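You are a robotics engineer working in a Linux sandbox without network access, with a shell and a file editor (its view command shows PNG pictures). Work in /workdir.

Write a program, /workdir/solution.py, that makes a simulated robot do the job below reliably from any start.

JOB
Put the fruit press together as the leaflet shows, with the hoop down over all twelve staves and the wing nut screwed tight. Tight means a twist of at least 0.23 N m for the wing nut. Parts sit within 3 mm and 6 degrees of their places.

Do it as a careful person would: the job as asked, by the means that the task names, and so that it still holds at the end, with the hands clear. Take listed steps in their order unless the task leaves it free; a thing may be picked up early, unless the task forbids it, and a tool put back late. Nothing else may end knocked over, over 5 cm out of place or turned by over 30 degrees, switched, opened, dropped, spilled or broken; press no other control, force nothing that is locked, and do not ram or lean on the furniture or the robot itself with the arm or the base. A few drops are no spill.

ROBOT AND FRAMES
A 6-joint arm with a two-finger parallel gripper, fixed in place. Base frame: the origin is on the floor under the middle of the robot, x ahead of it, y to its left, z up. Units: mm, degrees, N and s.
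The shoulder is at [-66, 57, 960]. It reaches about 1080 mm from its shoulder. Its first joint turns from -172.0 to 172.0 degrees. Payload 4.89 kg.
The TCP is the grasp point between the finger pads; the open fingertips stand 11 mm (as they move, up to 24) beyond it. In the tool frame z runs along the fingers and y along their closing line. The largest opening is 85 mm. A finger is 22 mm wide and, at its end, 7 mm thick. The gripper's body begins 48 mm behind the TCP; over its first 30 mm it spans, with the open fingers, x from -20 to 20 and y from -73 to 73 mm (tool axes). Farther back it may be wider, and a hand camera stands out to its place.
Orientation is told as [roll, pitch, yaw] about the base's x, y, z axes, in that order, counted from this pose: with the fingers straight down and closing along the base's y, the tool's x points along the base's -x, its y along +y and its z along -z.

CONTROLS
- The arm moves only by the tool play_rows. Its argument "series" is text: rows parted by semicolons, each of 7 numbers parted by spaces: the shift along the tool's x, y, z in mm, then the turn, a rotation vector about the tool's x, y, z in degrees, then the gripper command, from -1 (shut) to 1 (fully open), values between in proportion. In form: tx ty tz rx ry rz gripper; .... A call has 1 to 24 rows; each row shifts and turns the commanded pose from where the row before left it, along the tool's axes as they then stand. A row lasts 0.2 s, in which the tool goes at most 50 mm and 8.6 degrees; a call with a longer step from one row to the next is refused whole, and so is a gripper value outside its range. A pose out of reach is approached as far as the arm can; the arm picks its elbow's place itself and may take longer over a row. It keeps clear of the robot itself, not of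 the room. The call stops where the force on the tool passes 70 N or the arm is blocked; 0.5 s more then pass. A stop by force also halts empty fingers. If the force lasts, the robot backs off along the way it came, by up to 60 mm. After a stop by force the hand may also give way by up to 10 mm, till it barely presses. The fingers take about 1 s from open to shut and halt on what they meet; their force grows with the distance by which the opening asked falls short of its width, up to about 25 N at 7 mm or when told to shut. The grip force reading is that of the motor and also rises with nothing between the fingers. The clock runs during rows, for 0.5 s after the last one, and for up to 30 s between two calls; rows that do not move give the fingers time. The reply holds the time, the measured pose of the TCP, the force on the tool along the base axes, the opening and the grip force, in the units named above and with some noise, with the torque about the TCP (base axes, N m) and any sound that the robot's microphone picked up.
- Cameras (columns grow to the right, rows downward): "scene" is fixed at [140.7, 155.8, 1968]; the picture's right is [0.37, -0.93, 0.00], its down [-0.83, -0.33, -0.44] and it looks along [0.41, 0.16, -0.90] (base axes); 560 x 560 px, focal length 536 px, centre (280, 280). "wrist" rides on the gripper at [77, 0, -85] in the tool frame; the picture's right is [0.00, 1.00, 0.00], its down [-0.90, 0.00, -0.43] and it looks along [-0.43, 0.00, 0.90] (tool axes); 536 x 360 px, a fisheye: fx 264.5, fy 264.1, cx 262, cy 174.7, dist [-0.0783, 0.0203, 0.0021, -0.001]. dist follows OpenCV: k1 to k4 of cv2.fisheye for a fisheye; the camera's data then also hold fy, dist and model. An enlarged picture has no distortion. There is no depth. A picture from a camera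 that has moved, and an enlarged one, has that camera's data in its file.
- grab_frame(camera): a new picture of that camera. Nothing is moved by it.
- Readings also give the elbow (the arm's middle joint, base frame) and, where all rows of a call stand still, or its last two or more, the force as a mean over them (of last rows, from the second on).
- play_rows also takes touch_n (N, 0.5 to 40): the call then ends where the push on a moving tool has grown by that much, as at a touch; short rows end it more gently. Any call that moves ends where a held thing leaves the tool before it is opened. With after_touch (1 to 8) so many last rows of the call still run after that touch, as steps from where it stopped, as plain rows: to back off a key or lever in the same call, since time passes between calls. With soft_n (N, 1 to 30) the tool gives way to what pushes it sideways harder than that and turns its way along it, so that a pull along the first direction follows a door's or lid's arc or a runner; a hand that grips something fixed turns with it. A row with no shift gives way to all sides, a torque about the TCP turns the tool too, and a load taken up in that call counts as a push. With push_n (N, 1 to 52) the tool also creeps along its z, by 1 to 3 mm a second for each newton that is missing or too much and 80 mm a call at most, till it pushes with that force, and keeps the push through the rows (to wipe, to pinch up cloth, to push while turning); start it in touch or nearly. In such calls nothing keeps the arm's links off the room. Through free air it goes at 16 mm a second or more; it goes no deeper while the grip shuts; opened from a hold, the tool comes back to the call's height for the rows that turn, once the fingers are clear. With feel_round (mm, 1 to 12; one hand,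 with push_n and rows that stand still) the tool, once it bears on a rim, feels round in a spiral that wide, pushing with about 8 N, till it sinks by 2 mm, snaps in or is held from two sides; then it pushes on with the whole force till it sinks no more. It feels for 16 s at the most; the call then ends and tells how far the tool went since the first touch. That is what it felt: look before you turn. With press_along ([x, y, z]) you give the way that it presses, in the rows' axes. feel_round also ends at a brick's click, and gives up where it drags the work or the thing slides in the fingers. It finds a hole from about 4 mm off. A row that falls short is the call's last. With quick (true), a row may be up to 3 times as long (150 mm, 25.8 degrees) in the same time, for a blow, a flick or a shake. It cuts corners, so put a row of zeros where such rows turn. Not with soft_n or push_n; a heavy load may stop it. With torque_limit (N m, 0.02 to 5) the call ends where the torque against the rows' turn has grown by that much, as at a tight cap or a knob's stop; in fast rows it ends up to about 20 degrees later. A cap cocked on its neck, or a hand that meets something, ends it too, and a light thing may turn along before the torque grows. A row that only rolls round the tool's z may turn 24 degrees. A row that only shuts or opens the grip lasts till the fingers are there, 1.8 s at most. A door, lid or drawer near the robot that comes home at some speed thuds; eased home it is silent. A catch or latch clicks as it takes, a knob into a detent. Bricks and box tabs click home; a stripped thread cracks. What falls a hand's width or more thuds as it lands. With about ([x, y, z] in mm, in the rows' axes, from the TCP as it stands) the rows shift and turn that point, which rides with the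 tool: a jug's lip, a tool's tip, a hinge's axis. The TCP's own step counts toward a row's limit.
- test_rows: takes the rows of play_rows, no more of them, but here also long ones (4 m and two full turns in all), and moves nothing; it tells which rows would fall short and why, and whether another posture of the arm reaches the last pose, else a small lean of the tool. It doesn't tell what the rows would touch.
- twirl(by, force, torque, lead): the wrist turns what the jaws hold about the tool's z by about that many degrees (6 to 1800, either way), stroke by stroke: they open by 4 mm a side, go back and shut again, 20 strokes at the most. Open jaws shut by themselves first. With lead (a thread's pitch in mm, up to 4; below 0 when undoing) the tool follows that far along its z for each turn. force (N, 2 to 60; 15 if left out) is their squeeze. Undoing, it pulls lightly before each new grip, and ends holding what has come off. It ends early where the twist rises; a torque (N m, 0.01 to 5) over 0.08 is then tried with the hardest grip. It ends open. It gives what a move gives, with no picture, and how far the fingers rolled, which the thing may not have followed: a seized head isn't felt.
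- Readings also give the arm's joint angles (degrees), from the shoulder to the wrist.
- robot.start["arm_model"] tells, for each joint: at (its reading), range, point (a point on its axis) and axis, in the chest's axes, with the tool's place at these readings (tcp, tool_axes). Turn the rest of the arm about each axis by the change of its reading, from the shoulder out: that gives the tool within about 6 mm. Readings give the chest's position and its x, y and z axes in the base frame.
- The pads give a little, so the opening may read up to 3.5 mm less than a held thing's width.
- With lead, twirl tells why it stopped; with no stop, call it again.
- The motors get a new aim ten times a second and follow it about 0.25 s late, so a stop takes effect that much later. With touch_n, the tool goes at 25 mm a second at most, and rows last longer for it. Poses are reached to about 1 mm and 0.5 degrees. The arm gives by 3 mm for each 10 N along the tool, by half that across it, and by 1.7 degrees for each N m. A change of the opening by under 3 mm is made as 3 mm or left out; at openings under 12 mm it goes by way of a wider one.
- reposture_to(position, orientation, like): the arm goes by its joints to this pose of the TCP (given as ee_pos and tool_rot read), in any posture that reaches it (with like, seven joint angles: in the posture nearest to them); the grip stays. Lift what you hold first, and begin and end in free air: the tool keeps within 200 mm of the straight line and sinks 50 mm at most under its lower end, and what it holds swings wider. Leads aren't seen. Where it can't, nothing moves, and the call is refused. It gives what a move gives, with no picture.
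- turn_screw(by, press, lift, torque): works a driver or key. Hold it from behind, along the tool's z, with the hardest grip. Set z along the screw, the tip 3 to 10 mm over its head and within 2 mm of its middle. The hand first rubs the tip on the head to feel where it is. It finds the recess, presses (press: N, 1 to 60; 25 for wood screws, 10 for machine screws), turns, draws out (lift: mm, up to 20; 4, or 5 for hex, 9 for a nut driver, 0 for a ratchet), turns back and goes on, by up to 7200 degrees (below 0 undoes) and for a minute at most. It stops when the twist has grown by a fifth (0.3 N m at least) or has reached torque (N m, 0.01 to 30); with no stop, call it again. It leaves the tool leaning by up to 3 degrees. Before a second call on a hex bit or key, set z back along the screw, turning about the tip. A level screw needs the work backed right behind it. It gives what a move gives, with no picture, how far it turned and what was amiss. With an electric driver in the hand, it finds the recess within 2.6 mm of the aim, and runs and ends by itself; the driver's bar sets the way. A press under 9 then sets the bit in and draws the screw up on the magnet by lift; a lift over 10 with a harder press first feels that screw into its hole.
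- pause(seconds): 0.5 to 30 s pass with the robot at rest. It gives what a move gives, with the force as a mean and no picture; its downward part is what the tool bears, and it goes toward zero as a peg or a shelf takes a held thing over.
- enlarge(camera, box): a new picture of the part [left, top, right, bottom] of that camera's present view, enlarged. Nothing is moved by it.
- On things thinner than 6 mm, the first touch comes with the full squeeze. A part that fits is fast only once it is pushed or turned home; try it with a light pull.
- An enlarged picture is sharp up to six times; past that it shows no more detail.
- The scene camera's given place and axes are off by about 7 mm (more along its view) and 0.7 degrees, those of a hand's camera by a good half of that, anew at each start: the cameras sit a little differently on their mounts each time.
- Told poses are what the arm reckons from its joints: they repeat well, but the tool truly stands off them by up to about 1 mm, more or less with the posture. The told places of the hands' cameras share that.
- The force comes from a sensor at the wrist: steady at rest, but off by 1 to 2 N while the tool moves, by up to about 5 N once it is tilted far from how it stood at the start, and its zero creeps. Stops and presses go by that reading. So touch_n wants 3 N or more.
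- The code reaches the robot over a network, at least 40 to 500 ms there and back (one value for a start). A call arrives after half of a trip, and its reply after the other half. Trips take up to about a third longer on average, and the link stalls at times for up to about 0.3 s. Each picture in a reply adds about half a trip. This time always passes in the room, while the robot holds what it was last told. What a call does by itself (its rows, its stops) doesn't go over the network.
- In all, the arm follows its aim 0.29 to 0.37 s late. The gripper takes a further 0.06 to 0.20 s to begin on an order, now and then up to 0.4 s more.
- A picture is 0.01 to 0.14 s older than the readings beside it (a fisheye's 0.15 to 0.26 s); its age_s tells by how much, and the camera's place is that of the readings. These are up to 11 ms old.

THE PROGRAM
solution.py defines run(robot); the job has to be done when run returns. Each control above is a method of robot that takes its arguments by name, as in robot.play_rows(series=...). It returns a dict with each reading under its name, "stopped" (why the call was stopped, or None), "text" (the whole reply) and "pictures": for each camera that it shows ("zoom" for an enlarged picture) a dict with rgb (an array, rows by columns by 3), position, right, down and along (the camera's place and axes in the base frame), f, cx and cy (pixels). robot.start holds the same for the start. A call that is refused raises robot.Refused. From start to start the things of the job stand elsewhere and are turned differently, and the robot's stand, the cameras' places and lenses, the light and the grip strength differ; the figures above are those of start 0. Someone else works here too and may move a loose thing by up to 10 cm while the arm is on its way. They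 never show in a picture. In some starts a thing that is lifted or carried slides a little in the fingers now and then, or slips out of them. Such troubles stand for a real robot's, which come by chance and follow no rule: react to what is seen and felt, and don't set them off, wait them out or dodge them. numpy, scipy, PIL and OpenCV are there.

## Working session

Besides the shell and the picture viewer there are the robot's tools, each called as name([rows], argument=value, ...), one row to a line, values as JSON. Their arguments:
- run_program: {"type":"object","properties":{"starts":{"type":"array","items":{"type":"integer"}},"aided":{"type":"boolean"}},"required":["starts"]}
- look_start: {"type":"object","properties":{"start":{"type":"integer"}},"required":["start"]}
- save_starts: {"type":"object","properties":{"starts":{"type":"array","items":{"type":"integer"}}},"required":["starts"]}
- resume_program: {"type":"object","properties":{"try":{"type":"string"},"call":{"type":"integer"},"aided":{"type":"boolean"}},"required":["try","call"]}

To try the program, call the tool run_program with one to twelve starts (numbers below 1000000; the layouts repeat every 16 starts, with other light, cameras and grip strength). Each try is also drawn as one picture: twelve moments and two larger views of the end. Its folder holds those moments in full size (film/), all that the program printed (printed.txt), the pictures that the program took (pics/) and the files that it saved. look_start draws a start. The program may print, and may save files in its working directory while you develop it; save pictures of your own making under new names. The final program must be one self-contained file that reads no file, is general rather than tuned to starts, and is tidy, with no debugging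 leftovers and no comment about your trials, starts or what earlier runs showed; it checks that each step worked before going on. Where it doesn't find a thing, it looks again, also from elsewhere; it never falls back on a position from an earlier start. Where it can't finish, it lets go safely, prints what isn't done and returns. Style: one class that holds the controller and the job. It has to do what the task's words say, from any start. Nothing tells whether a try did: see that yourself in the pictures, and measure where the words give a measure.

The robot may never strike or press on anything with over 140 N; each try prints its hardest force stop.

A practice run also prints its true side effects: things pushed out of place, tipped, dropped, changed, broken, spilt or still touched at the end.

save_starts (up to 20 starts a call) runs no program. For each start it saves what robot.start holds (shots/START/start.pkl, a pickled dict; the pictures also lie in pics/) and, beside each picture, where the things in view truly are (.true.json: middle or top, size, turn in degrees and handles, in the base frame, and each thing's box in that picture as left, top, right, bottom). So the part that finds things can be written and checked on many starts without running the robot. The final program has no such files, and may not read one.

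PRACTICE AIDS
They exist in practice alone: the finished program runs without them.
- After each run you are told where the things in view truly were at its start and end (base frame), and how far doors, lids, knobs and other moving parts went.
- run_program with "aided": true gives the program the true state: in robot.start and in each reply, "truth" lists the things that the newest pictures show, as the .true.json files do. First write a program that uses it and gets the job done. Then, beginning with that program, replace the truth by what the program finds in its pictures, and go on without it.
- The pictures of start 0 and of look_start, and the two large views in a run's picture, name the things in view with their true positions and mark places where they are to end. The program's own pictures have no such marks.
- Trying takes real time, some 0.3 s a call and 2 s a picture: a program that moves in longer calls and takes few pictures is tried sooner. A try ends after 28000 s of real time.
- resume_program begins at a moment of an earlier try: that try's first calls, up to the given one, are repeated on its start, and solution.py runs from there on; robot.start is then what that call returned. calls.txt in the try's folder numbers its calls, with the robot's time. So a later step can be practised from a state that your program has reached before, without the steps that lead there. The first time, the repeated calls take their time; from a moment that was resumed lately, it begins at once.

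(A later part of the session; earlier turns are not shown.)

```bash
cd /workdir && cat src/b_robot.py
```

```text
# --------------------------------------------------------------------------- hand and arm

DOWNWARD = np.diag([-1.0, 1.0, -1.0])
OPEN = 85.0


def pointing(yaw, tilt):
    """The tool's axes: fingers down, the hand leaning by tilt to its camera's side, which is -x
    at yaw 0."""
    return turn([0, 0, yaw]) @ turn([0, -tilt, 0]) @ DOWNWARD


def fingertip(width):
    """How far the fingertips stand beyond the TCP."""
    return np.sqrt(57.5 ** 2 - (width / 2 - 5.5) ** 2) - 33


@lru_cache(maxsize=None)
def hand_solids(width):
    half, tip = width / 2, fingertip(width)
    crank = np.radians(30) - np.arcsin((half - 5.5) / 57.5)
    knuckle = np.array([30.6 + 32 * np.cos(crank), -84 + 32 * np.sin(crank)])
    finger = [(-11, 11, half, half + 7.5, tip - 38, tip), (-11, 11, half, half + 14, tip - 45, tip - 16),
              (-14, 14, half + 2, half + 31, tip - 58, tip - 33), (-14, 14, 25, knuckle[0], -92, -72)]
    finger += [(-14, 14, y - 7, y + 7, z - 7, z + 7)
               for y, z in np.linspace(knuckle, [half + 25.5, tip - 52], 5)]
    finger += [(-20, 20, y - 6, y + 6, z - 7, z + 7)
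               for y, z in np.linspace([12.7, -78], [half + 7, tip - 45], 5)]
    return finger + [(x0, x1, -y1, -y0, z0, z1) for x0, x1, y0, y1, z0, z1 in finger] + [
        (-20, 20, -32, 32, -80, -52), (0, 38, -242, -75), (62, 103, -14, 14, -116, -76),
        (30, 70, -14, 14, -135, -100), (-70, -38, -15, 15, -128, -88)]


@lru_cache(maxsize=None)
def hand_skin(width):
    return skin(hand_solids(width), 9.0)


def read_arm(start):
    """The arm's joints, without the one that does not move."""
    model = {name: np.array(value) for name, value in start["arm_model"].items()}
    moving = np.linalg.norm(model["axis"], axis=1) > 0.5
    return SimpleNamespace(
        chest=frame(start["chest position"], np.array(start["chest axes"]).T), moving=moving,
        at=model["at"][moving], points=model["point"][moving], axes=model["axis"][moving],
        limits=model["range"][moving] + [14, -14], tool=frame(model["tcp"], model["tool_axes"].T))


def chain(arm, angles):
    """The joints' points and axes and the tool's pose at these angles."""
    pose, points, axes = arm.chest, [], []
    for point, axis, angle in zip(arm.points, arm.axes, angles - arm.at):
        points.append(carry(pose, point))
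        axes.append(pose[:3, :3] @ axis)
        rotation = turn(axis * angle)
        pose = pose @ frame(point - rotation @ point, rotation)
    return np.array(points), np.array(axes), pose @ arm.tool


def polar(arm, point):
    """A point's distance and bearing from the arm's first axis."""
    x, y = np.asarray(point)[:2] - carry(arm.chest, arm.points[0])[:2]
    return np.hypot(x, y), np.degrees(np.arctan2(y, x))


def wrist_yaw(arm, pose):
    """The tool's yaw, counted so that the last joint stays within its range."""
    neutral = polar(arm, pose[:3, 3])[1] - 15
    return neutral + wrap(yaw_of(pose) - neutral)


def posture(arm, pose):
    """The joint angles that reach the pose well within their ranges, or None."""
    home = arm.chest @ arm.tool
    swing = polar(arm, pose[:3, 3])[1] - polar(arm, home[:3, 3])[1]
    angles = arm.at + [swing, 0, 0, 0, 0, swing - wrist_yaw(arm, pose) + wrist_yaw(arm, home)]
    for _ in range(14):
        points, axes, tool = chain(arm, angles)
        miss = np.r_[pose[:3, 3] - tool[:3, 3], 5 * turn_vector(pose[:3, :3] @ tool[:3, :3].T)]
        if np.linalg.norm(miss) < 1:
            return angles if 30 < abs(angles[4]) < 150 else None
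        slopes = np.c_[np.radians(np.cross(axes, tool[:3, 3] - points)), 5 * axes]
        step = np.linalg.solve(slopes @ slopes.T + 0.02 * np.eye(6), slopes @ miss)
        angles = np.clip(angles + step / max(1, np.abs(step).max() / 25), *arm.limits.T)
    return None


def wrist_points(arm, angles):
    """Points along the middle of the forearm and the wrist."""
    points, axes, _ = chain(arm, angles)
    corners = [*points[2:5], points[5] - 100 * axes[5]]
    return np.vstack([np.linspace(a, b, 6) for a, b in zip(corners, corners[1:])])


def blend(arm, start, goal, share):
    """A pose between two others, on an arc round the arm's first axis."""
    ends = [[*polar(arm, pose[:3, 3]), pose[2, 3], wrist_yaw(arm, pose)] for pose in (start, goal)]
    radius, bearing, z, yaw = np.average(ends, 0, [1 - share, share])
    first, last = (turn([0, 0, -end[3]]) @ pose[:3, :3] for end, pose in zip(ends, (start, goal)))
    position = carry(arm.chest, arm.points[0]) * [1, 1, 0] + turn([0, 0, bearing]) @ [radius, 0, z]
    return frame(position, turn([0, 0, yaw]) @ first @ turn(share * turn_vector(first.T @ last)))


def steps_between(start, goal, length, angle):
    """Poses from start to goal in a straight line, no farther apart than this length and angle."""
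    shift, twist = goal[:3, 3] - start[:3, 3], turn_vector(start[:3, :3].T @ goal[:3, :3])
    count = int(max(np.linalg.norm(shift) / length, np.linalg.norm(twist) / angle)) + 1
    return [frame(start[:3, 3] + shift * i / count, start[:3, :3] @ turn(twist * i / count))
            for i in range(1, count + 1)]


# ---------------------------------------------------------------------------------- the job

def grip(width, opening, height, tilts, back=0.0, side=0.0):
    """How a part is held: its width, the opening on the way to it, the height of the fingers'
    lowest corner over its underside, the hand's possible tilts, and how far the fingertips stand
    from its axis, away from the camera and along the closing line."""
    return SimpleNamespace(width=width, opening=opening, height=height, tilts=tilts, back=back, side=side)


def hold(part, how, yaw, tilt):
    """The tool's pose for this grip on an upright part."""
    rotation = pointing(0, tilt)
    tips = np.array([how.back, how.side, how.height + 11 * abs(np.sin(np.radians(tilt)))])
    return upright(part[:3, 3], yaw) @ frame(tips - fingertip(how.width) * rotation[:, 2], rotation)


def step(name, kind, seat, entry, how):
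    """A step of the leaflet: the part's seat on the pan and the height at which it is threaded."""
    return SimpleNamespace(name=name, kind=kind, seat=seat, entry=entry, how=how)


def leaflet():
    def on_spindle(name, kind, z, how):
        return step(name, kind, upright([0, 0, z]), SPINDLE_TOP, how)

    steps = [on_spindle("strainer disc", "strainer", PAN_FLOOR, grip(24, 44, 5.5, (40,), back=5)),
             on_spindle("ram", "ram", 45, grip(42, 62, 65, (30, 35), back=5))]
    for i in range(12):
        seat = upright([0, 0, 0], 90 + 30 * i) @ upright([SOCKET_RADIUS, 0, PAN_FLOOR], 90)
        steps.append(step(f"stave {i + 1}", "stave", seat, SOCKET_TOP, grip(10, 28, 86, (25,), back=4.5)))
    steps.append(on_spindle("hoop", "hoop", 134, grip(5, 20, 16.5, (0, 10), side=71.5)))
    for i, tilts in enumerate([(28, 35), (10, 25, 35), (10, 25, 35)]):
        steps.append(on_spindle(f"block {i + 1}", "block", 135 + 18 * i, grip(54, 70, 3, tilts)))
    steps.append(on_spindle("washer", "washer", 189, grip(40, 56, 1.5, (0, 10, 25))))
    steps.append(on_spindle("wing nut", "nut", 199, grip(28, 44, 4, (0, 15, 25))))
    return steps


SEEN = 0.42
YAWS = {"pan": np.arange(0, 30, 5.0), "stave": np.arange(0, 180, 15.0), "nut": np.arange(0, 180, 12.0)}


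class FruitPress:
    """Drives the robot and assembles the press."""

    def __init__(self, robot):
        self.robot = robot
        self.arm = read_arm(robot.start)
        self.note(robot.start)
        self.aim, self.opening = self.tool, OPEN
        self.lens = make_view(robot.start["pictures"]["wrist"])
        self.camera = inverse(self.tool) @ self.lens.told
        self.mount = np.zeros(6)
        self.level = self.arm.chest[2, 3] - 60
        self.pan = None
        self.steps = leaflet()
        self.loose, self.fixtures, self.seated = [], [], []
        self.back_edge = -np.inf
        self.held = None

    # ------------------------------------------------------------------------------ motion

    def note(self, reply):
        rotation = Rotation.from_euler("xyz", reply["tool_rot"], degrees=True).as_matrix()
        self.tool = frame(reply["ee_pos"], rotation @ DOWNWARD)
        self.width = reply["gripper_width"]
        self.force, self.moment = np.array(reply["force"]), np.array(reply["moment"])
        self.angles = np.array(reply["joint angles"])[self.arm.moving]

    def play(self, poses, **options):
        """Moves through the poses; tells whether the last one was reached."""
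        for first in range(0, len(poses), 24):
            rows = []
            for pose in poses[first:first + 24]:
                change, self.aim = inverse(self.aim) @ pose, pose
                rows.append([*change[:3, 3], *turn_vector(change[:3, :3]), 2 * self.opening / OPEN - 1])
            reply = self.robot.play_rows(
                series="; ".join(" ".join(f"{value:.4f}" for value in row) for row in rows), **options)
            self.note(reply)
            if reply["stopped"] or np.linalg.norm(self.tool[:3, 3] - self.aim[:3, 3]) > 8:
                self.aim = self.tool
                return False
        return True

    def go(self, *goals, stride=35.0, **options):
        """Moves in straight lines through the goals and comes to rest."""
        poses = []
        for start, goal in zip([self.aim, *goals], goals):
            poses += steps_between(start, goal, stride, 8.0)
        return self.play(poses + [goals[-1]] * 2, **options)

    def set_jaws(self, opening):
        self.opening = opening
        self.play([self.aim] * 3)

    def within_reach(self, pose):
        """The nearest pose on the same bearing that the arm reaches."""
        radius, bearing = polar(self.arm, pose[:3, 3])
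        way = turn([0, 0, bearing]) @ [np.sign(500 - radius), 0, 0]
        for length in range(0, 400, 15):
            if posture(self.arm, shifted(pose, way * length)) is not None:
                return shifted(pose, way * length)
        return pose

    def overhead(self, pose):
        """The pose raised till the hand and what it holds pass over the spindle."""
        points = hand_skin(10)
        if self.held:
            points = np.vstack([points, carry(self.held.pose, skin(SHAPES[self.held.kind].solids, 30))])
        lack = self.level + SPINDLE_TOP + 20 - carry(pose, points)[:, 2].min()
        return shifted(pose, [0, 0, max(lack, 0)])

    def travel(self, goal):
        """Goes up, across over everything, and down to the goal."""
        start, end = self.overhead(self.aim), self.overhead(goal)
        turning = abs(wrist_yaw(self.arm, start) - wrist_yaw(self.arm, end))
        count = int(max(apart(start, end) / 100, turning / 23)) + 1
        way = [self.within_reach(self.overhead(blend(self.arm, start, end, i / count)))
               for i in range(count + 1)]
        return self.go(*way, goal, stride=40.0)

    # ------------------------------------------------------------------------------ seeing

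    def look(self, point, radius):
        """An enlarged picture of the surroundings of a point."""
        camera = nudged(self.tool @ self.camera, self.mount)
        half = max(45.0, self.lens.f * np.arctan(radius / np.linalg.norm(point - camera[:3, 3])))
        size = np.array(self.lens.rgb.shape[1::-1])
        middle = np.clip(project(self.lens, point, camera), 0, size)
        box = np.r_[np.maximum(middle - half, 0), np.minimum(middle + half, size)]
        picture = self.robot.enlarge(camera="wrist", box=[int(v) for v in box])["pictures"]["zoom"]
        return make_view(picture, self.mount, [(self.tool, hand_solids(round(self.width)))])

    def vantage(self, point, away, slant, swing):
        """A pose from which the camera sees the point; it comes from the robot's side, or swung
        round from there, and slants no more than asked unless the arm's reach needs it."""
        yaw = polar(self.arm, point)[1] + swing
        sight = turn([0, -18, 0])[:, 2]
        for slant in [*range(slant, 50, 5), *range(slant, -10, -10)]:
            rotation = pointing(yaw, slant - 18)
            pose = self.overhead(frame(point - rotation @ (self.camera[:3, 3] + away * sight), rotation))
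            if posture(self.arm, pose) is not None:
                return pose
        return self.within_reach(pose)

    def view_of(self, point, radius, away, slant=10, swing=0):
        self.travel(self.vantage(point, away, slant, swing))
        view = self.look(point, radius)
        view.spot, view.half = point, radius
        return view

    def press_bodies(self):
        bodies = [(self.pan, SHAPES["pan"].solids + SHAPES["spout"].solids)]
        return bodies + [(self.pan @ done.seat, SHAPES[done.kind].solids) for done in self.seated]

    def bodies(self, without=None):
        """The press and the loose parts."""
        return self.press_bodies() + [(part.pose, SHAPES[part.kind].solids)
                                      for part in self.loose if part is not without]

    # ----------------------------------------------------------------------------- the pan

    def spot_pan(self, view, centre, half, levels, others=()):
        """The pan's likeliest pose in one view, with its support."""
        options = [(0.0, None)]
        for _, rough in scan(view, "pan", centre, half, levels, YAWS["pan"], pixel=2.5, count=2):
            nearby = rough[2, 3] + np.array([-6, 0, 6])
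            for _, pose in scan(view, "pan", rough[:3, 3], 8, nearby, YAWS["pan"], count=1):
                bodies = [(pose @ seat, solids) for seat, solids in others]
                pose = fit([view], "pan", pose, [3, 3, 6, 0, 0, 3], bodies)
                options.append((support([view], "pan", pose, bodies), pose))
        return max(options, key=lambda option: option[0])

    def calibrate(self, rough):
        """Measures the pan and the camera's mount from all round; tells whether the views agree."""
        views, poses = [], []
        for away, slant, swing in ((330, 10, -75), (260, 35, -20), (380, 10, 30), (280, 30, 70)):
            view = self.view_of(carry(rough, [0, 0, 70]), 140, away, slant, swing)
            score, pose = self.spot_pan(view, rough[:3, 3], 110, [rough[2, 3]])
            if score > SEEN:
                views, poses, rough = views + [view], poses + [pose], pose
        if len(views) < 3:
            return False
        slopes = np.vstack([np.c_[np.eye(3), -view.told[:3, :3]] for view in views] + [0.2 * np.eye(6)[3:]])
        places = np.r_[np.concatenate([pose[:3, 3] for pose in poses]), np.zeros(3)]
        solution = np.linalg.lstsq(slopes, places, rcond=None)[0]
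        mount = np.r_[solution[3:], np.zeros(3)]
        for view in views:
            view.pose = nudged(view.told, mount)
        pan = fit(views, "pan", upright(solution[:3], yaw_of(rough)), [3, 3, 5, 0, 0, 3],
                  reaches=(2.0, 1.4, 1.0, 0.7, 0.5), mount=mount)
        if min(support([view], "pan", pan) for view in views) < SEEN:
            return False
        self.mount, self.level = mount, pan[2, 3]
        self.pan = max((pan @ upright([0, 0, 0], angle) for angle in range(0, 360, 30)),
                       key=lambda pose: support(views, "spout", pose))
        return True

    def find_pan(self):
        for x, y in ((500, 250), (500, -100), (450, 600), (320, 250), (680, 250), (680, -100), (650, 550)):
            spot = carry(self.arm.chest, [x, y, self.level - self.arm.chest[2, 3]])
            view = self.view_of(spot, 300, 440)
            score, rough = self.spot_pan(view, spot, 220, self.level + np.arange(-60, 61, 12))
            if score > SEEN and (self.calibrate(rough) or self.calibrate(rough)):
                return
        raise RuntimeError("the pan was not found")

    def hiding_pan(self):
        """What may hide the pan: the seated parts and the held one."""
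        held = [(self.tool @ self.held.pose, SHAPES[self.held.kind].solids)] if self.held else []
        return self.press_bodies()[1:] + held

    def track_pan(self, view):
        """Measures the pan anew; tells whether the view shows it where it was."""
        pose = fit([view], "pan", self.pan, [2, 2, 1, 0, 0, 1.5], self.hiding_pan(), (1.5, 1.0, 0.7, 0.5))
        if support([view], "pan", pose, self.hiding_pan()) < SEEN:
            return False
        self.pan = pose
        return True

    def refind_pan(self):
        """Finds the pan after it was moved, and returns the view that shows it."""
        seated = [(done.seat, SHAPES[done.kind].solids) for done in self.seated]
        for swing in (0, 60, -60, 30):
            view = self.view_of(carry(self.pan, [0, 0, 60]), 240, 420, 10, swing)
            score, pose = self.spot_pan(view, self.pan[:3, 3], 130, [self.level], seated)
            if score > SEEN - 0.1:
                self.pan = max((upright([*pose[:2, 3], self.level], yaw_of(pose) + angle)
                                for angle in range(0, 360, 30)),
                               key=lambda pan: support([view], "spout", pan)
                               - abs(wrap(yaw_of(pan) - yaw_of(self.pan))) / 200)
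                if self.track_pan(view):
                    return view
        raise RuntimeError("the pan is no longer to be seen")

    # ---------------------------------------------------------------------- the loose parts

    def refit(self, views, kind, pose, others):
        """A part's pose drawn onto the views, with its support."""
        tipping = 1.0 if kind == "stave" else 0
        pose = fit(views, kind, pose, [3, 3, 1, tipping, tipping, 8 if kind in YAWS else 0], others)
        return support(views, kind, pose, others), pose

    def take_stock(self, views, kinds):
        """Searches the views for parts of these kinds and notes those that two views bear out."""
        press, found = self.press_bodies(), []
        for kind in kinds:
            guesses = [guess for view in views for guess in scan(
                view, kind, view.spot, view.half, self.level + np.array([0, BOARD]), YAWS.get(kind, (0.0,)),
                count=24 if kind == "stave" else 6)]
            tried = []
            for score, pose in sorted(guesses, key=lambda guess: -guess[0]):
                showing = [view for view in views if len(outline(view, kind, pose, press)[0]) > 15
                           and np.linalg.norm(view.spot[:2] - pose[:2, 3]) < 1.2 * view.half]
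                if score > 0.4 and len(showing) > 1 and apart(pose, self.pan) > 100 and all(
                        np.linalg.norm(pose - other) > 6 for other in tried):
                    tried.append(pose)
                    score, pose = self.refit(showing, kind, pose, press)
                    found.append(SimpleNamespace(kind=kind, pose=pose, score=score))
        for part in sorted(found, key=lambda part: -part.score):
            wanted = sum(step.kind == part.kind for step in self.steps[len(self.seated):])
            known = sum(other.kind == part.kind for other in self.loose)
            if part.score > SEEN and known < wanted and all(
                    apart(part.pose, other.pose) > 0.6 * (SHAPES[part.kind].radius + SHAPES[other.kind].radius)
                    for other in self.loose):
                self.loose.append(part)
        self.back_edge = max([self.back_edge, self.pan[0, 3] + 120]
                             + [part.pose[0, 3] + SHAPES[part.kind].radius + 8 for part in self.loose])

    def survey(self, kinds, forward=0, swing=0):
        """Sweeps the table to both sides of the pan."""
        spots = [self.pan[:3, 3] + [forward, side, 0] for side in np.arange(-440, 500, 155)]
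        if self.tool[1, 3] > self.pan[1, 3]:
            spots.reverse()
        self.take_stock([self.view_of(spot, 240, 400, 5, swing) for spot in spots], kinds)

    def review(self, part):
        """Looks at a part and at its neighbours and notes what has moved. Returns the view, or
        None if the part is not where it was."""
        spot = carry(part.pose, [0, 0, SHAPES[part.kind].height / 2])
        view = self.view_of(spot, 110 if part.kind == "stave" else 190, 330)
        missing = []
        for other in self.loose:
            if other is part or (other.kind != "stave" and apart(other.pose, part.pose) < view.half):
                score, pose = self.refit([view], other.kind, other.pose, self.bodies(other))
                if score > SEEN - 0.1:
                    other.pose = pose
                else:
                    missing.append(other)
        if apart(self.pan, part.pose) < view.half + 40 and not self.track_pan(view):
            self.refind_pan()
        if missing:
            self.loose = [other for other in self.loose if all(other is not gone for gone in missing)]
            views = [self.view_of(spot, 230, 400, 5, swing) for swing in (-50, 50)]
            self.take_stock(views, dict.fromkeys(gone.kind for gone in missing))
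        return None if any(part is gone for gone in missing) else view

    def find(self, kind):
        """The nearest loose part of this kind, with a fresh view of it."""
        sweeps = [(0, 0), (110, 40), (-110, -40), (60, -60)]
        for _ in range(20):
            parts = [part for part in self.loose if part.kind == kind]
            if parts:
                part = min(parts, key=lambda part: polar(self.arm, part.pose[:3, 3])[0])
                view = self.review(part)
                if view:
                    return part, view
            elif sweeps:
                self.survey([kind], *sweeps.pop(0))
        raise RuntimeError(f"no {kind} was found")

    # ------------------------------------------------------------------------------ picking

    def room(self, tool, opening, bodies):
        """How far the hand and the wrist stay from the bodies and from what stands at the back
        of the table; None if the arm does not reach."""
        angles = posture(self.arm, tool)
        if angles is None:
            return None
        back = frame([self.back_edge, 0, self.level], turn([0, 20, 0])), [(0, 500, -2000, 2000, -100, 600)]
        bodies = [body for body in bodies if apart(body[0], tool) < 380] + [back]
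        return min(distance(bodies, carry(tool, hand_skin(opening))).min(),
                   distance(bodies, wrist_points(self.arm, angles)).min() - 58)

    def awkwardness(self, tool, opening, bodies, lift):
        """Small for a pose with room around it in which the hand comes from the robot's side."""
        room = self.room(tool, opening, bodies)
        if room is None or posture(self.arm, shifted(tool, [0, 0, lift])) is None:
            return np.inf
        return 1000 * (room < 0) + 3 * max(0, 18 - room) + 0.1 * (180 - lean_of(tool)) \
            + 0.06 * abs(wrap(yaw_of(tool) - 0.7 * polar(self.arm, tool[:3, 3])[1]))

    def grips_on(self, part, step):
        """The yaws and tilts with which the part can be taken, best first."""
        yaws = yaw_of(part.pose) + np.array([0, 180]) if part.kind in YAWS else np.arange(0, 360, 15)
        bodies = self.bodies(part) + [body for body in self.fixtures if part.kind != "stave"]
        options = sorted((self.awkwardness(hold(part.pose, step.how, yaw, tilt), step.how.opening, bodies, 45),
                          yaw, tilt) for yaw in yaws for tilt in step.how.tilts)
        return [option[1:] for option in options if option[0] < np.inf]

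    def pick(self, step):
        """Takes up a part for this step; tells whether it is in the hand."""
        how, height = step.how, SHAPES[step.kind].height
        part, first_view = self.find(step.kind)
        options = self.grips_on(part, step)
        if not options:
            raise RuntimeError(f"the {step.kind} is out of reach")
        yaw, tilt = options[0]
        above = [0, 0, height - how.height + 25]
        self.opening = how.opening
        self.travel(shifted(hold(part.pose, how, yaw, tilt), above))
        view = self.look(carry(part.pose, [0, 0, height / 2]), max(SHAPES[step.kind].radius, height / 2) + 20)
        _, pose = self.refit([first_view, view], step.kind, part.pose, self.bodies(part))
        if support([view], step.kind, pose, self.bodies(part)) < SEEN - 0.1:
            return False
        yaw = yaw + wrap(yaw_of(pose) - yaw, 180) if step.kind in YAWS else yaw
        part.pose = pose = pose @ upright([0, 0, 0], yaw - yaw_of(pose))
        goal = pose @ hold(np.eye(4), how, 0, tilt)
        self.go(shifted(goal, [0, 0, above[2] - 15]))
        if not self.go(goal, touch_n=5):
            if self.tool[2, 3] > goal[2, 3] + 4:
                self.go(shifted(self.aim, above))
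                return False
            self.go(shifted(self.aim, [0, 0, 2]))
        self.set_jaws(0)
        if abs(self.width - how.width + 1) > 3.5:
            self.set_jaws(how.opening)
            self.go(shifted(self.aim, above))
            return False
        self.loose = [other for other in self.loose if other is not part]
        self.held = SimpleNamespace(kind=step.kind, pose=inverse(self.tool) @ pose)
        self.go(shifted(self.aim, [0, 0, 35]), stride=12)
        return True

    # ------------------------------------------------------------------------------ placing

    def over_seat(self, step, yaw, z):
        """The tool's pose that holds the part upright over its seat, with its underside at z."""
        return self.pan @ upright([*step.seat[:2, 3], z], yaw) @ inverse(self.held.pose)

    def seat_yaw(self, step):
        """How to turn the held part on the pan so that the hand has most room."""
        yaws = yaw_of(step.seat) + np.array([0, 180]) if step.kind == "stave" else np.arange(0, 360, 15)
        bodies = self.bodies()[len(self.seated) + 1:]
        return min(yaws, key=lambda yaw: self.awkwardness(
            self.over_seat(step, yaw, step.seat[2, 3]), step.how.opening, bodies, step.entry - step.seat[2, 3] + 20))

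    def measure_held(self):
        """Measures how the part lies in the fingers; tells whether it was seen."""
        kind, pose = self.held.kind, self.tool @ self.held.pose
        height = SHAPES[kind].height
        view = self.look(carry(pose, [0, 0, height / 2]), max(SHAPES[kind].radius, height / 2) + 15)
        others = self.press_bodies()
        pose = fit([view], kind, pose, [2, 1, 2, 2, 3, 1 if kind in YAWS else 0], others, (3, 2, 1.2, 0.7, 0.5))
        score = support([view], kind, pose, others)
        if score > SEEN - 0.1:
            self.held.pose = inverse(self.tool) @ pose
        return score > SEEN - 0.1

    def measure_pan(self, step):
        """Measures the pan from where the hand stands; tells whether it was where it had been."""
        return self.track_pan(self.look(carry(self.pan, [*step.seat[:2, 3] / 2, SOCKET_TOP]), 110))

    def gap(self, step):
        """How far the held part's underside stands over its seat."""
        return (inverse(self.pan @ step.seat) @ self.tool @ self.held.pose)[2, 3]

    def place(self, step):
        """Sets the held part on its seat and lets go."""
        yaw = self.seat_yaw(step)
        self.travel(self.over_seat(step, yaw, SPINDLE_TOP + 20))
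        self.measure_held()
        if not self.measure_pan(step):
            self.refind_pan()
            yaw = self.seat_yaw(step)
            self.travel(self.over_seat(step, yaw, SPINDLE_TOP + 20))
        self.go(self.over_seat(step, yaw, SPINDLE_TOP + 10), self.over_seat(step, yaw, step.entry + 8), stride=25)
        if step.kind == "stave":
            self.measure_held()
            self.measure_pan(step)
        self.go(self.over_seat(step, yaw, step.entry + 3))
        for force in (6, 10, 14):
            self.go(self.over_seat(step, yaw, step.seat[2, 3] - 3 - force / 2), touch_n=force)
            if self.gap(step) < 1.5:
                break
        else:
            self.measure_held()
        return self.gap(step)

    def release(self, step):
        self.set_jaws(step.how.width + 9)
        self.held = None
        self.go(shifted(self.aim, [0, 0, 25]), stride=12)

    def sits(self, step):
        """Looks at the press; tells whether the step's part is on its seat."""
        view = self.view_of(carry(self.pan, [0, 0, 100]), 125, 300, 20)
        if not self.track_pan(view):
            view = self.refind_pan()
        seat = self.pan @ step.seat
        others = self.press_bodies()[:-1]
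        tipping = 1.0 if step.kind == "stave" else 0
        pose = fit([view], step.kind, seat, [0.5, 0.5, 2, tipping, tipping, 0], others)
        return support([view], step.kind, pose, others), inverse(seat) @ pose

    def fit_in(self, step):
        for _ in range(4):
            if self.pick(step):
                if self.place(step) > 3:
                    raise RuntimeError("not seated")
                self.release(step)
                self.seated.append(step)
                self.sits(step)
                return
        raise RuntimeError("not picked")

    def assemble(self):
        if self.pan is None:
            self.find_pan()
            self.survey(dict.fromkeys(step.kind for step in self.steps))
            self.fixtures = [(part.pose, [(-30, 30, -14, 14, 0, 18)])
                             for part in self.loose if part.kind == "stave"]
        for step in self.steps[len(self.seated):]:
            self.fit_in(step)


def run(robot):
    FruitPress(robot).assemble()
```

```bash
cd /workdir && cat src/dev.py work/build.py work/sv.py work/ov.py
```

```text
# ======================================================================= DEV ONLY
import pickle, time, traceback
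np.set_printoptions(suppress=True, precision=1, linewidth=200)


def short(v):
    if isinstance(v, np.ndarray) and v.shape == (4, 4):
        lean = lean_of(v)
        return f"<{v[0,3]:.1f},{v[1,3]:.1f},{v[2,3]:.1f} y{yaw_of(v):.1f} l{min(lean,180-lean):.1f}>"
    if isinstance(v, SimpleNamespace):
        if hasattr(v, 'rgb'): return f"view{getattr(v,'n','')}"
        if hasattr(v, 'name'): return v.name
        if hasattr(v, 'kind'): return f"{v.kind}{short(v.pose)}" + (f"s{v.score:.2f}" if hasattr(v, 'score') else '')
        return 'ns'
    if isinstance(v, (float, np.floating)): return f"{v:.2f}"
    if isinstance(v, (list, tuple)):
        return '[' + ','.join(short(x) for x in v[:6]) + (',..' if len(v) > 6 else '') + ']'
    return str(v)[:60]


class Spy:
    def __init__(s, robot): s.r = robot; s.start = robot.start; s.Refused = robot.Refused; s.n = 0; s.last = robot.start; s.t = 0
    def __getattr__(s, name):
        def call(**kw):
            s.n += 1
            r = getattr(s.r, name)(**kw); s.last = r; s.t = r.get('time', s.t)
            if r.get('stopped') or name in ('twirl',) or 'sound' in r['text'] or 'hear' in r['text']:
                print(f"      #{s.n} {name} stopped={str(r.get('stopped')).replace('the force on the tool changed by as much as was asked','TOUCH').split('; the commanded pose now')[0]}", {k: v for k, v in r.items() if not k.startswith('stopped') and k not in ('stopped','text','time','ee_pos','tool_rot','force','moment','gripper_width','gripper_force','joint angles','elbow','pictures','chest position','chest axes','truth',"joints allow a turn about the tool's z of")})
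            return r
        return call


class Dev(FruitPress):
    def __init__(s, robot):
        s.depth = 0; s.log = []; s.t0 = time.time()
        super().__init__(Spy(robot))
    def play(s, poses, **o):
        ok = super().play(poses, **o)
        e = inverse(s.tool) @ poses[-1]
        if VERBOSE or not ok or o:
            print('  ' * s.depth + f"#{s.robot.n} t{s.robot.t:.0f} play{o if o else ''} n{len(poses)} ok={ok} {short(s.tool)} err{s.tool[:3,3]-poses[-1][:3,3]}{turn_vector(e[:3,:3])} F{s.force} M[{s.moment[0]:.2f} {s.moment[1]:.2f} {s.moment[2]:.2f}] w{s.width}")
        return ok
    def look(s, point, radius):
        v = super().look(point, radius); v.n = len(s.log)
        ok, jpg = cv2.imencode('.png', v.rgb)
        s.log.append(dict(png=jpg, told=v.told, f=v.f, centre=v.centre, tool=s.tool, width=s.width, mount=s.mount.copy(), point=point, call=s.robot.n, pan=s.pan, held=s.held and (s.held.kind, s.held.pose), nseated=len(s.seated), loose=[(p.kind, p.pose) for p in s.loose]))
        return v
    def state(s):
        return {k: v for k, v in s.__dict__.items() if k not in ('robot', 'log', 'lens', 'depth', 't0')}


def traced_method(name):
    inner = getattr(FruitPress, name)
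    def method(s, *a, **k):
        if name in CHECKPOINTS:
            pickle.dump(s.state(), open(f'state_{s.robot.n:04d}.pkl', 'wb'))
        if name in HEADS: print('  ' * s.depth + f"#{s.robot.n} t{s.robot.t:.0f} real{time.time()-s.t0:.0f} > {name}({','.join(short(x) for x in a)})")
        s.depth += 1; before = s.held and s.held.pose
        try: r = inner(s, *a, **k)
        finally: s.depth -= 1
        print('  ' * s.depth + f"#{s.robot.n} {name}({','.join(short(x) for x in a[:3])}) = {short(r)}" + (f"  pan{short(s.pan)} mount{np.round(s.mount,2).tolist()}" if name == 'calibrate' else '') + (f"  pan{short(s.pan)} s{LAST[0]:.2f}" if name == 'track_pan' else '') + (f" s{LAST[0]:.2f} moved{short(inverse(before) @ s.held.pose)}{turn_vector((inverse(before) @ s.held.pose)[:3,:3])} w{s.width}" if name == 'measure_held' and s.held else ''))
        if name == 'take_stock': print('  ' * s.depth + '  loose', ' '.join(short(p) for p in s.loose))
        return r
    return method


LAST = [0]
_support = support
def support(*a, **k):
    LAST[0] = _support(*a, **k)
    return LAST[0]
VERBOSE = False
CHECKPOINTS = ('fit_in', 'place', 'tighten')
HEADS = ('fit_in', 'pick', 'place', 'tighten', 'find_press', 'take_stock')
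QUIET = ('note', 'play', 'go', 'set_jaws', 'within_reach', 'overhead', 'travel', 'look', 'vantage', 'view_of', 'bodies', 'press_bodies', 'refit', 'room', 'survey', 'seat_of', 'over_seat', 'gap', 'hiding_pan', 'awkwardness', 'measure_pan')
for _name, _f in list(vars(FruitPress).items()):
    if callable(_f) and not _name.startswith('_') and _name not in QUIET:
        setattr(Dev, _name, traced_method(_name))
RESUME = None
MAIN = lambda d: d.assemble()
#EXTRA#


def run(robot):
    if RESUME is not None:
        st = pickle.loads(RESUME)
        d = Dev.__new__(Dev); d.depth = 0; d.log = []; d.t0 = time.time(); d.__dict__.update(st)
        d.robot = Spy(robot); d.robot.n = RESUME_CALL
        d.lens = make_view(robot.grab_frame(camera='wrist')['pictures']['wrist']); d.robot.n += 1
        d.steps = leaflet(); d.seated = d.steps[:len(d.seated)]
    else:
        d = Dev(robot)
    try:
        MAIN(d)
    except Exception:
        print(traceback.format_exc())
    finally:
        print('END real', time.time() - d.t0, 'sim', d.robot.t, 'calls', d.robot.n, 'pics', len(d.log))
        pickle.dump(d.log, open('log.pkl', 'wb'))
"""build.py            -> final solution
   build.py dev [extra.py] [state.pkl] -> dev build"""
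import sys,re
s=open('/workdir/src/a_vision.py').read()+open('/workdir/src/b_robot.py').read()
if len(sys.argv)>1:
    extra=''
    for a in sys.argv[2:]:
        if a.endswith('.py'): extra+=open(a).read()+'\n'
        elif a.endswith('.pkl'): extra+=f"RESUME = {open(a,'rb').read()!r}\nRESUME_CALL = {int(re.findall(r'state_(\d+)',a)[0])}\n"
        else: extra+=a+'\n'
    s+=open('/workdir/src/dev.py').read().replace('#EXTRA#',extra)
open('/workdir/solution.py','w').write(s)
compile(s,'solution.py','exec')
"""sv.py RUN COLS SCALE idx... : pictures of a run with what the program believed next"""
from ov import *
L=load(sys.argv[1]); S=leaflet(); ims=[]
for a in sys.argv[4:]:
    i=int(a.rstrip('r')); l=L[i]; v=view(l); n=L[min(i+1,len(L)-1)]; items=[]
    if not a.endswith('r'):
        items=list(n['loose'])
        if n['pan'] is not None: items+=[('pan',n['pan'])]
        if l['held'] and n['held']: items+=[(n['held'][0],l['tool']@n['held'][1])]
    im=overlay(v,items,float(sys.argv[3])); cv2.putText(im,f"{i} #{l['call']}",(5,18),0,.6,(0,0,255),2); ims.append(im)
mont(ims,'/workdir/work/v.png',int(sys.argv[2]))
import sys,pickle,time,glob; sys.path.insert(0,'/workdir/work')
from mont import mont
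exec(open('/workdir/src/a_vision.py').read()+open('/workdir/src/b_robot.py').read())
np.set_printoptions(suppress=True,precision=1,linewidth=200)
def sp(v):
    return f"<{v[0,3]:.1f},{v[1,3]:.1f},{v[2,3]:.1f} y{yaw_of(v):.1f} l{lean_of(v):.1f}>"
def overlay(v,items,scale=2,others=()):
    im=cv2.resize(v.rgb,None,fx=scale,fy=scale,interpolation=cv2.INTER_CUBIC).copy()
    for kind,pose in items:
        pts,d,g=outline(v,kind,pose,others)
        if not len(pts): continue
        px=project(v,carry(pose,pts))
        for (x,y),gg in zip(px,g):
            cv2.circle(im,(int(round((x+.5)*scale-.5)),int(round((y+.5)*scale-.5))),1,[(0,255,0),(0,255,255),(255,0,255),(0,0,255)][gg%4],-1)
    return im
def load(run):
    d=sorted(glob.glob(f'/workdir/runs/{run}') or glob.glob(f'/workdir/runs/{run}*'))[-1]
    return pickle.load(open(d+'/log.pkl','rb'))
def view(l,mount=None):
    t=l['told']
    return make_view(dict(rgb=cv2.imdecode(l['png'],1),position=t[:3,3],right=t[:3,0],down=t[:3,1],along=t[:3,2],f=l['f'],cx=l['centre'][0],cy=l['centre'][1]),l['mount'] if mount is None else np.array(mount,float),[(l['tool'],hand_solids(round(l['width'])))])
```

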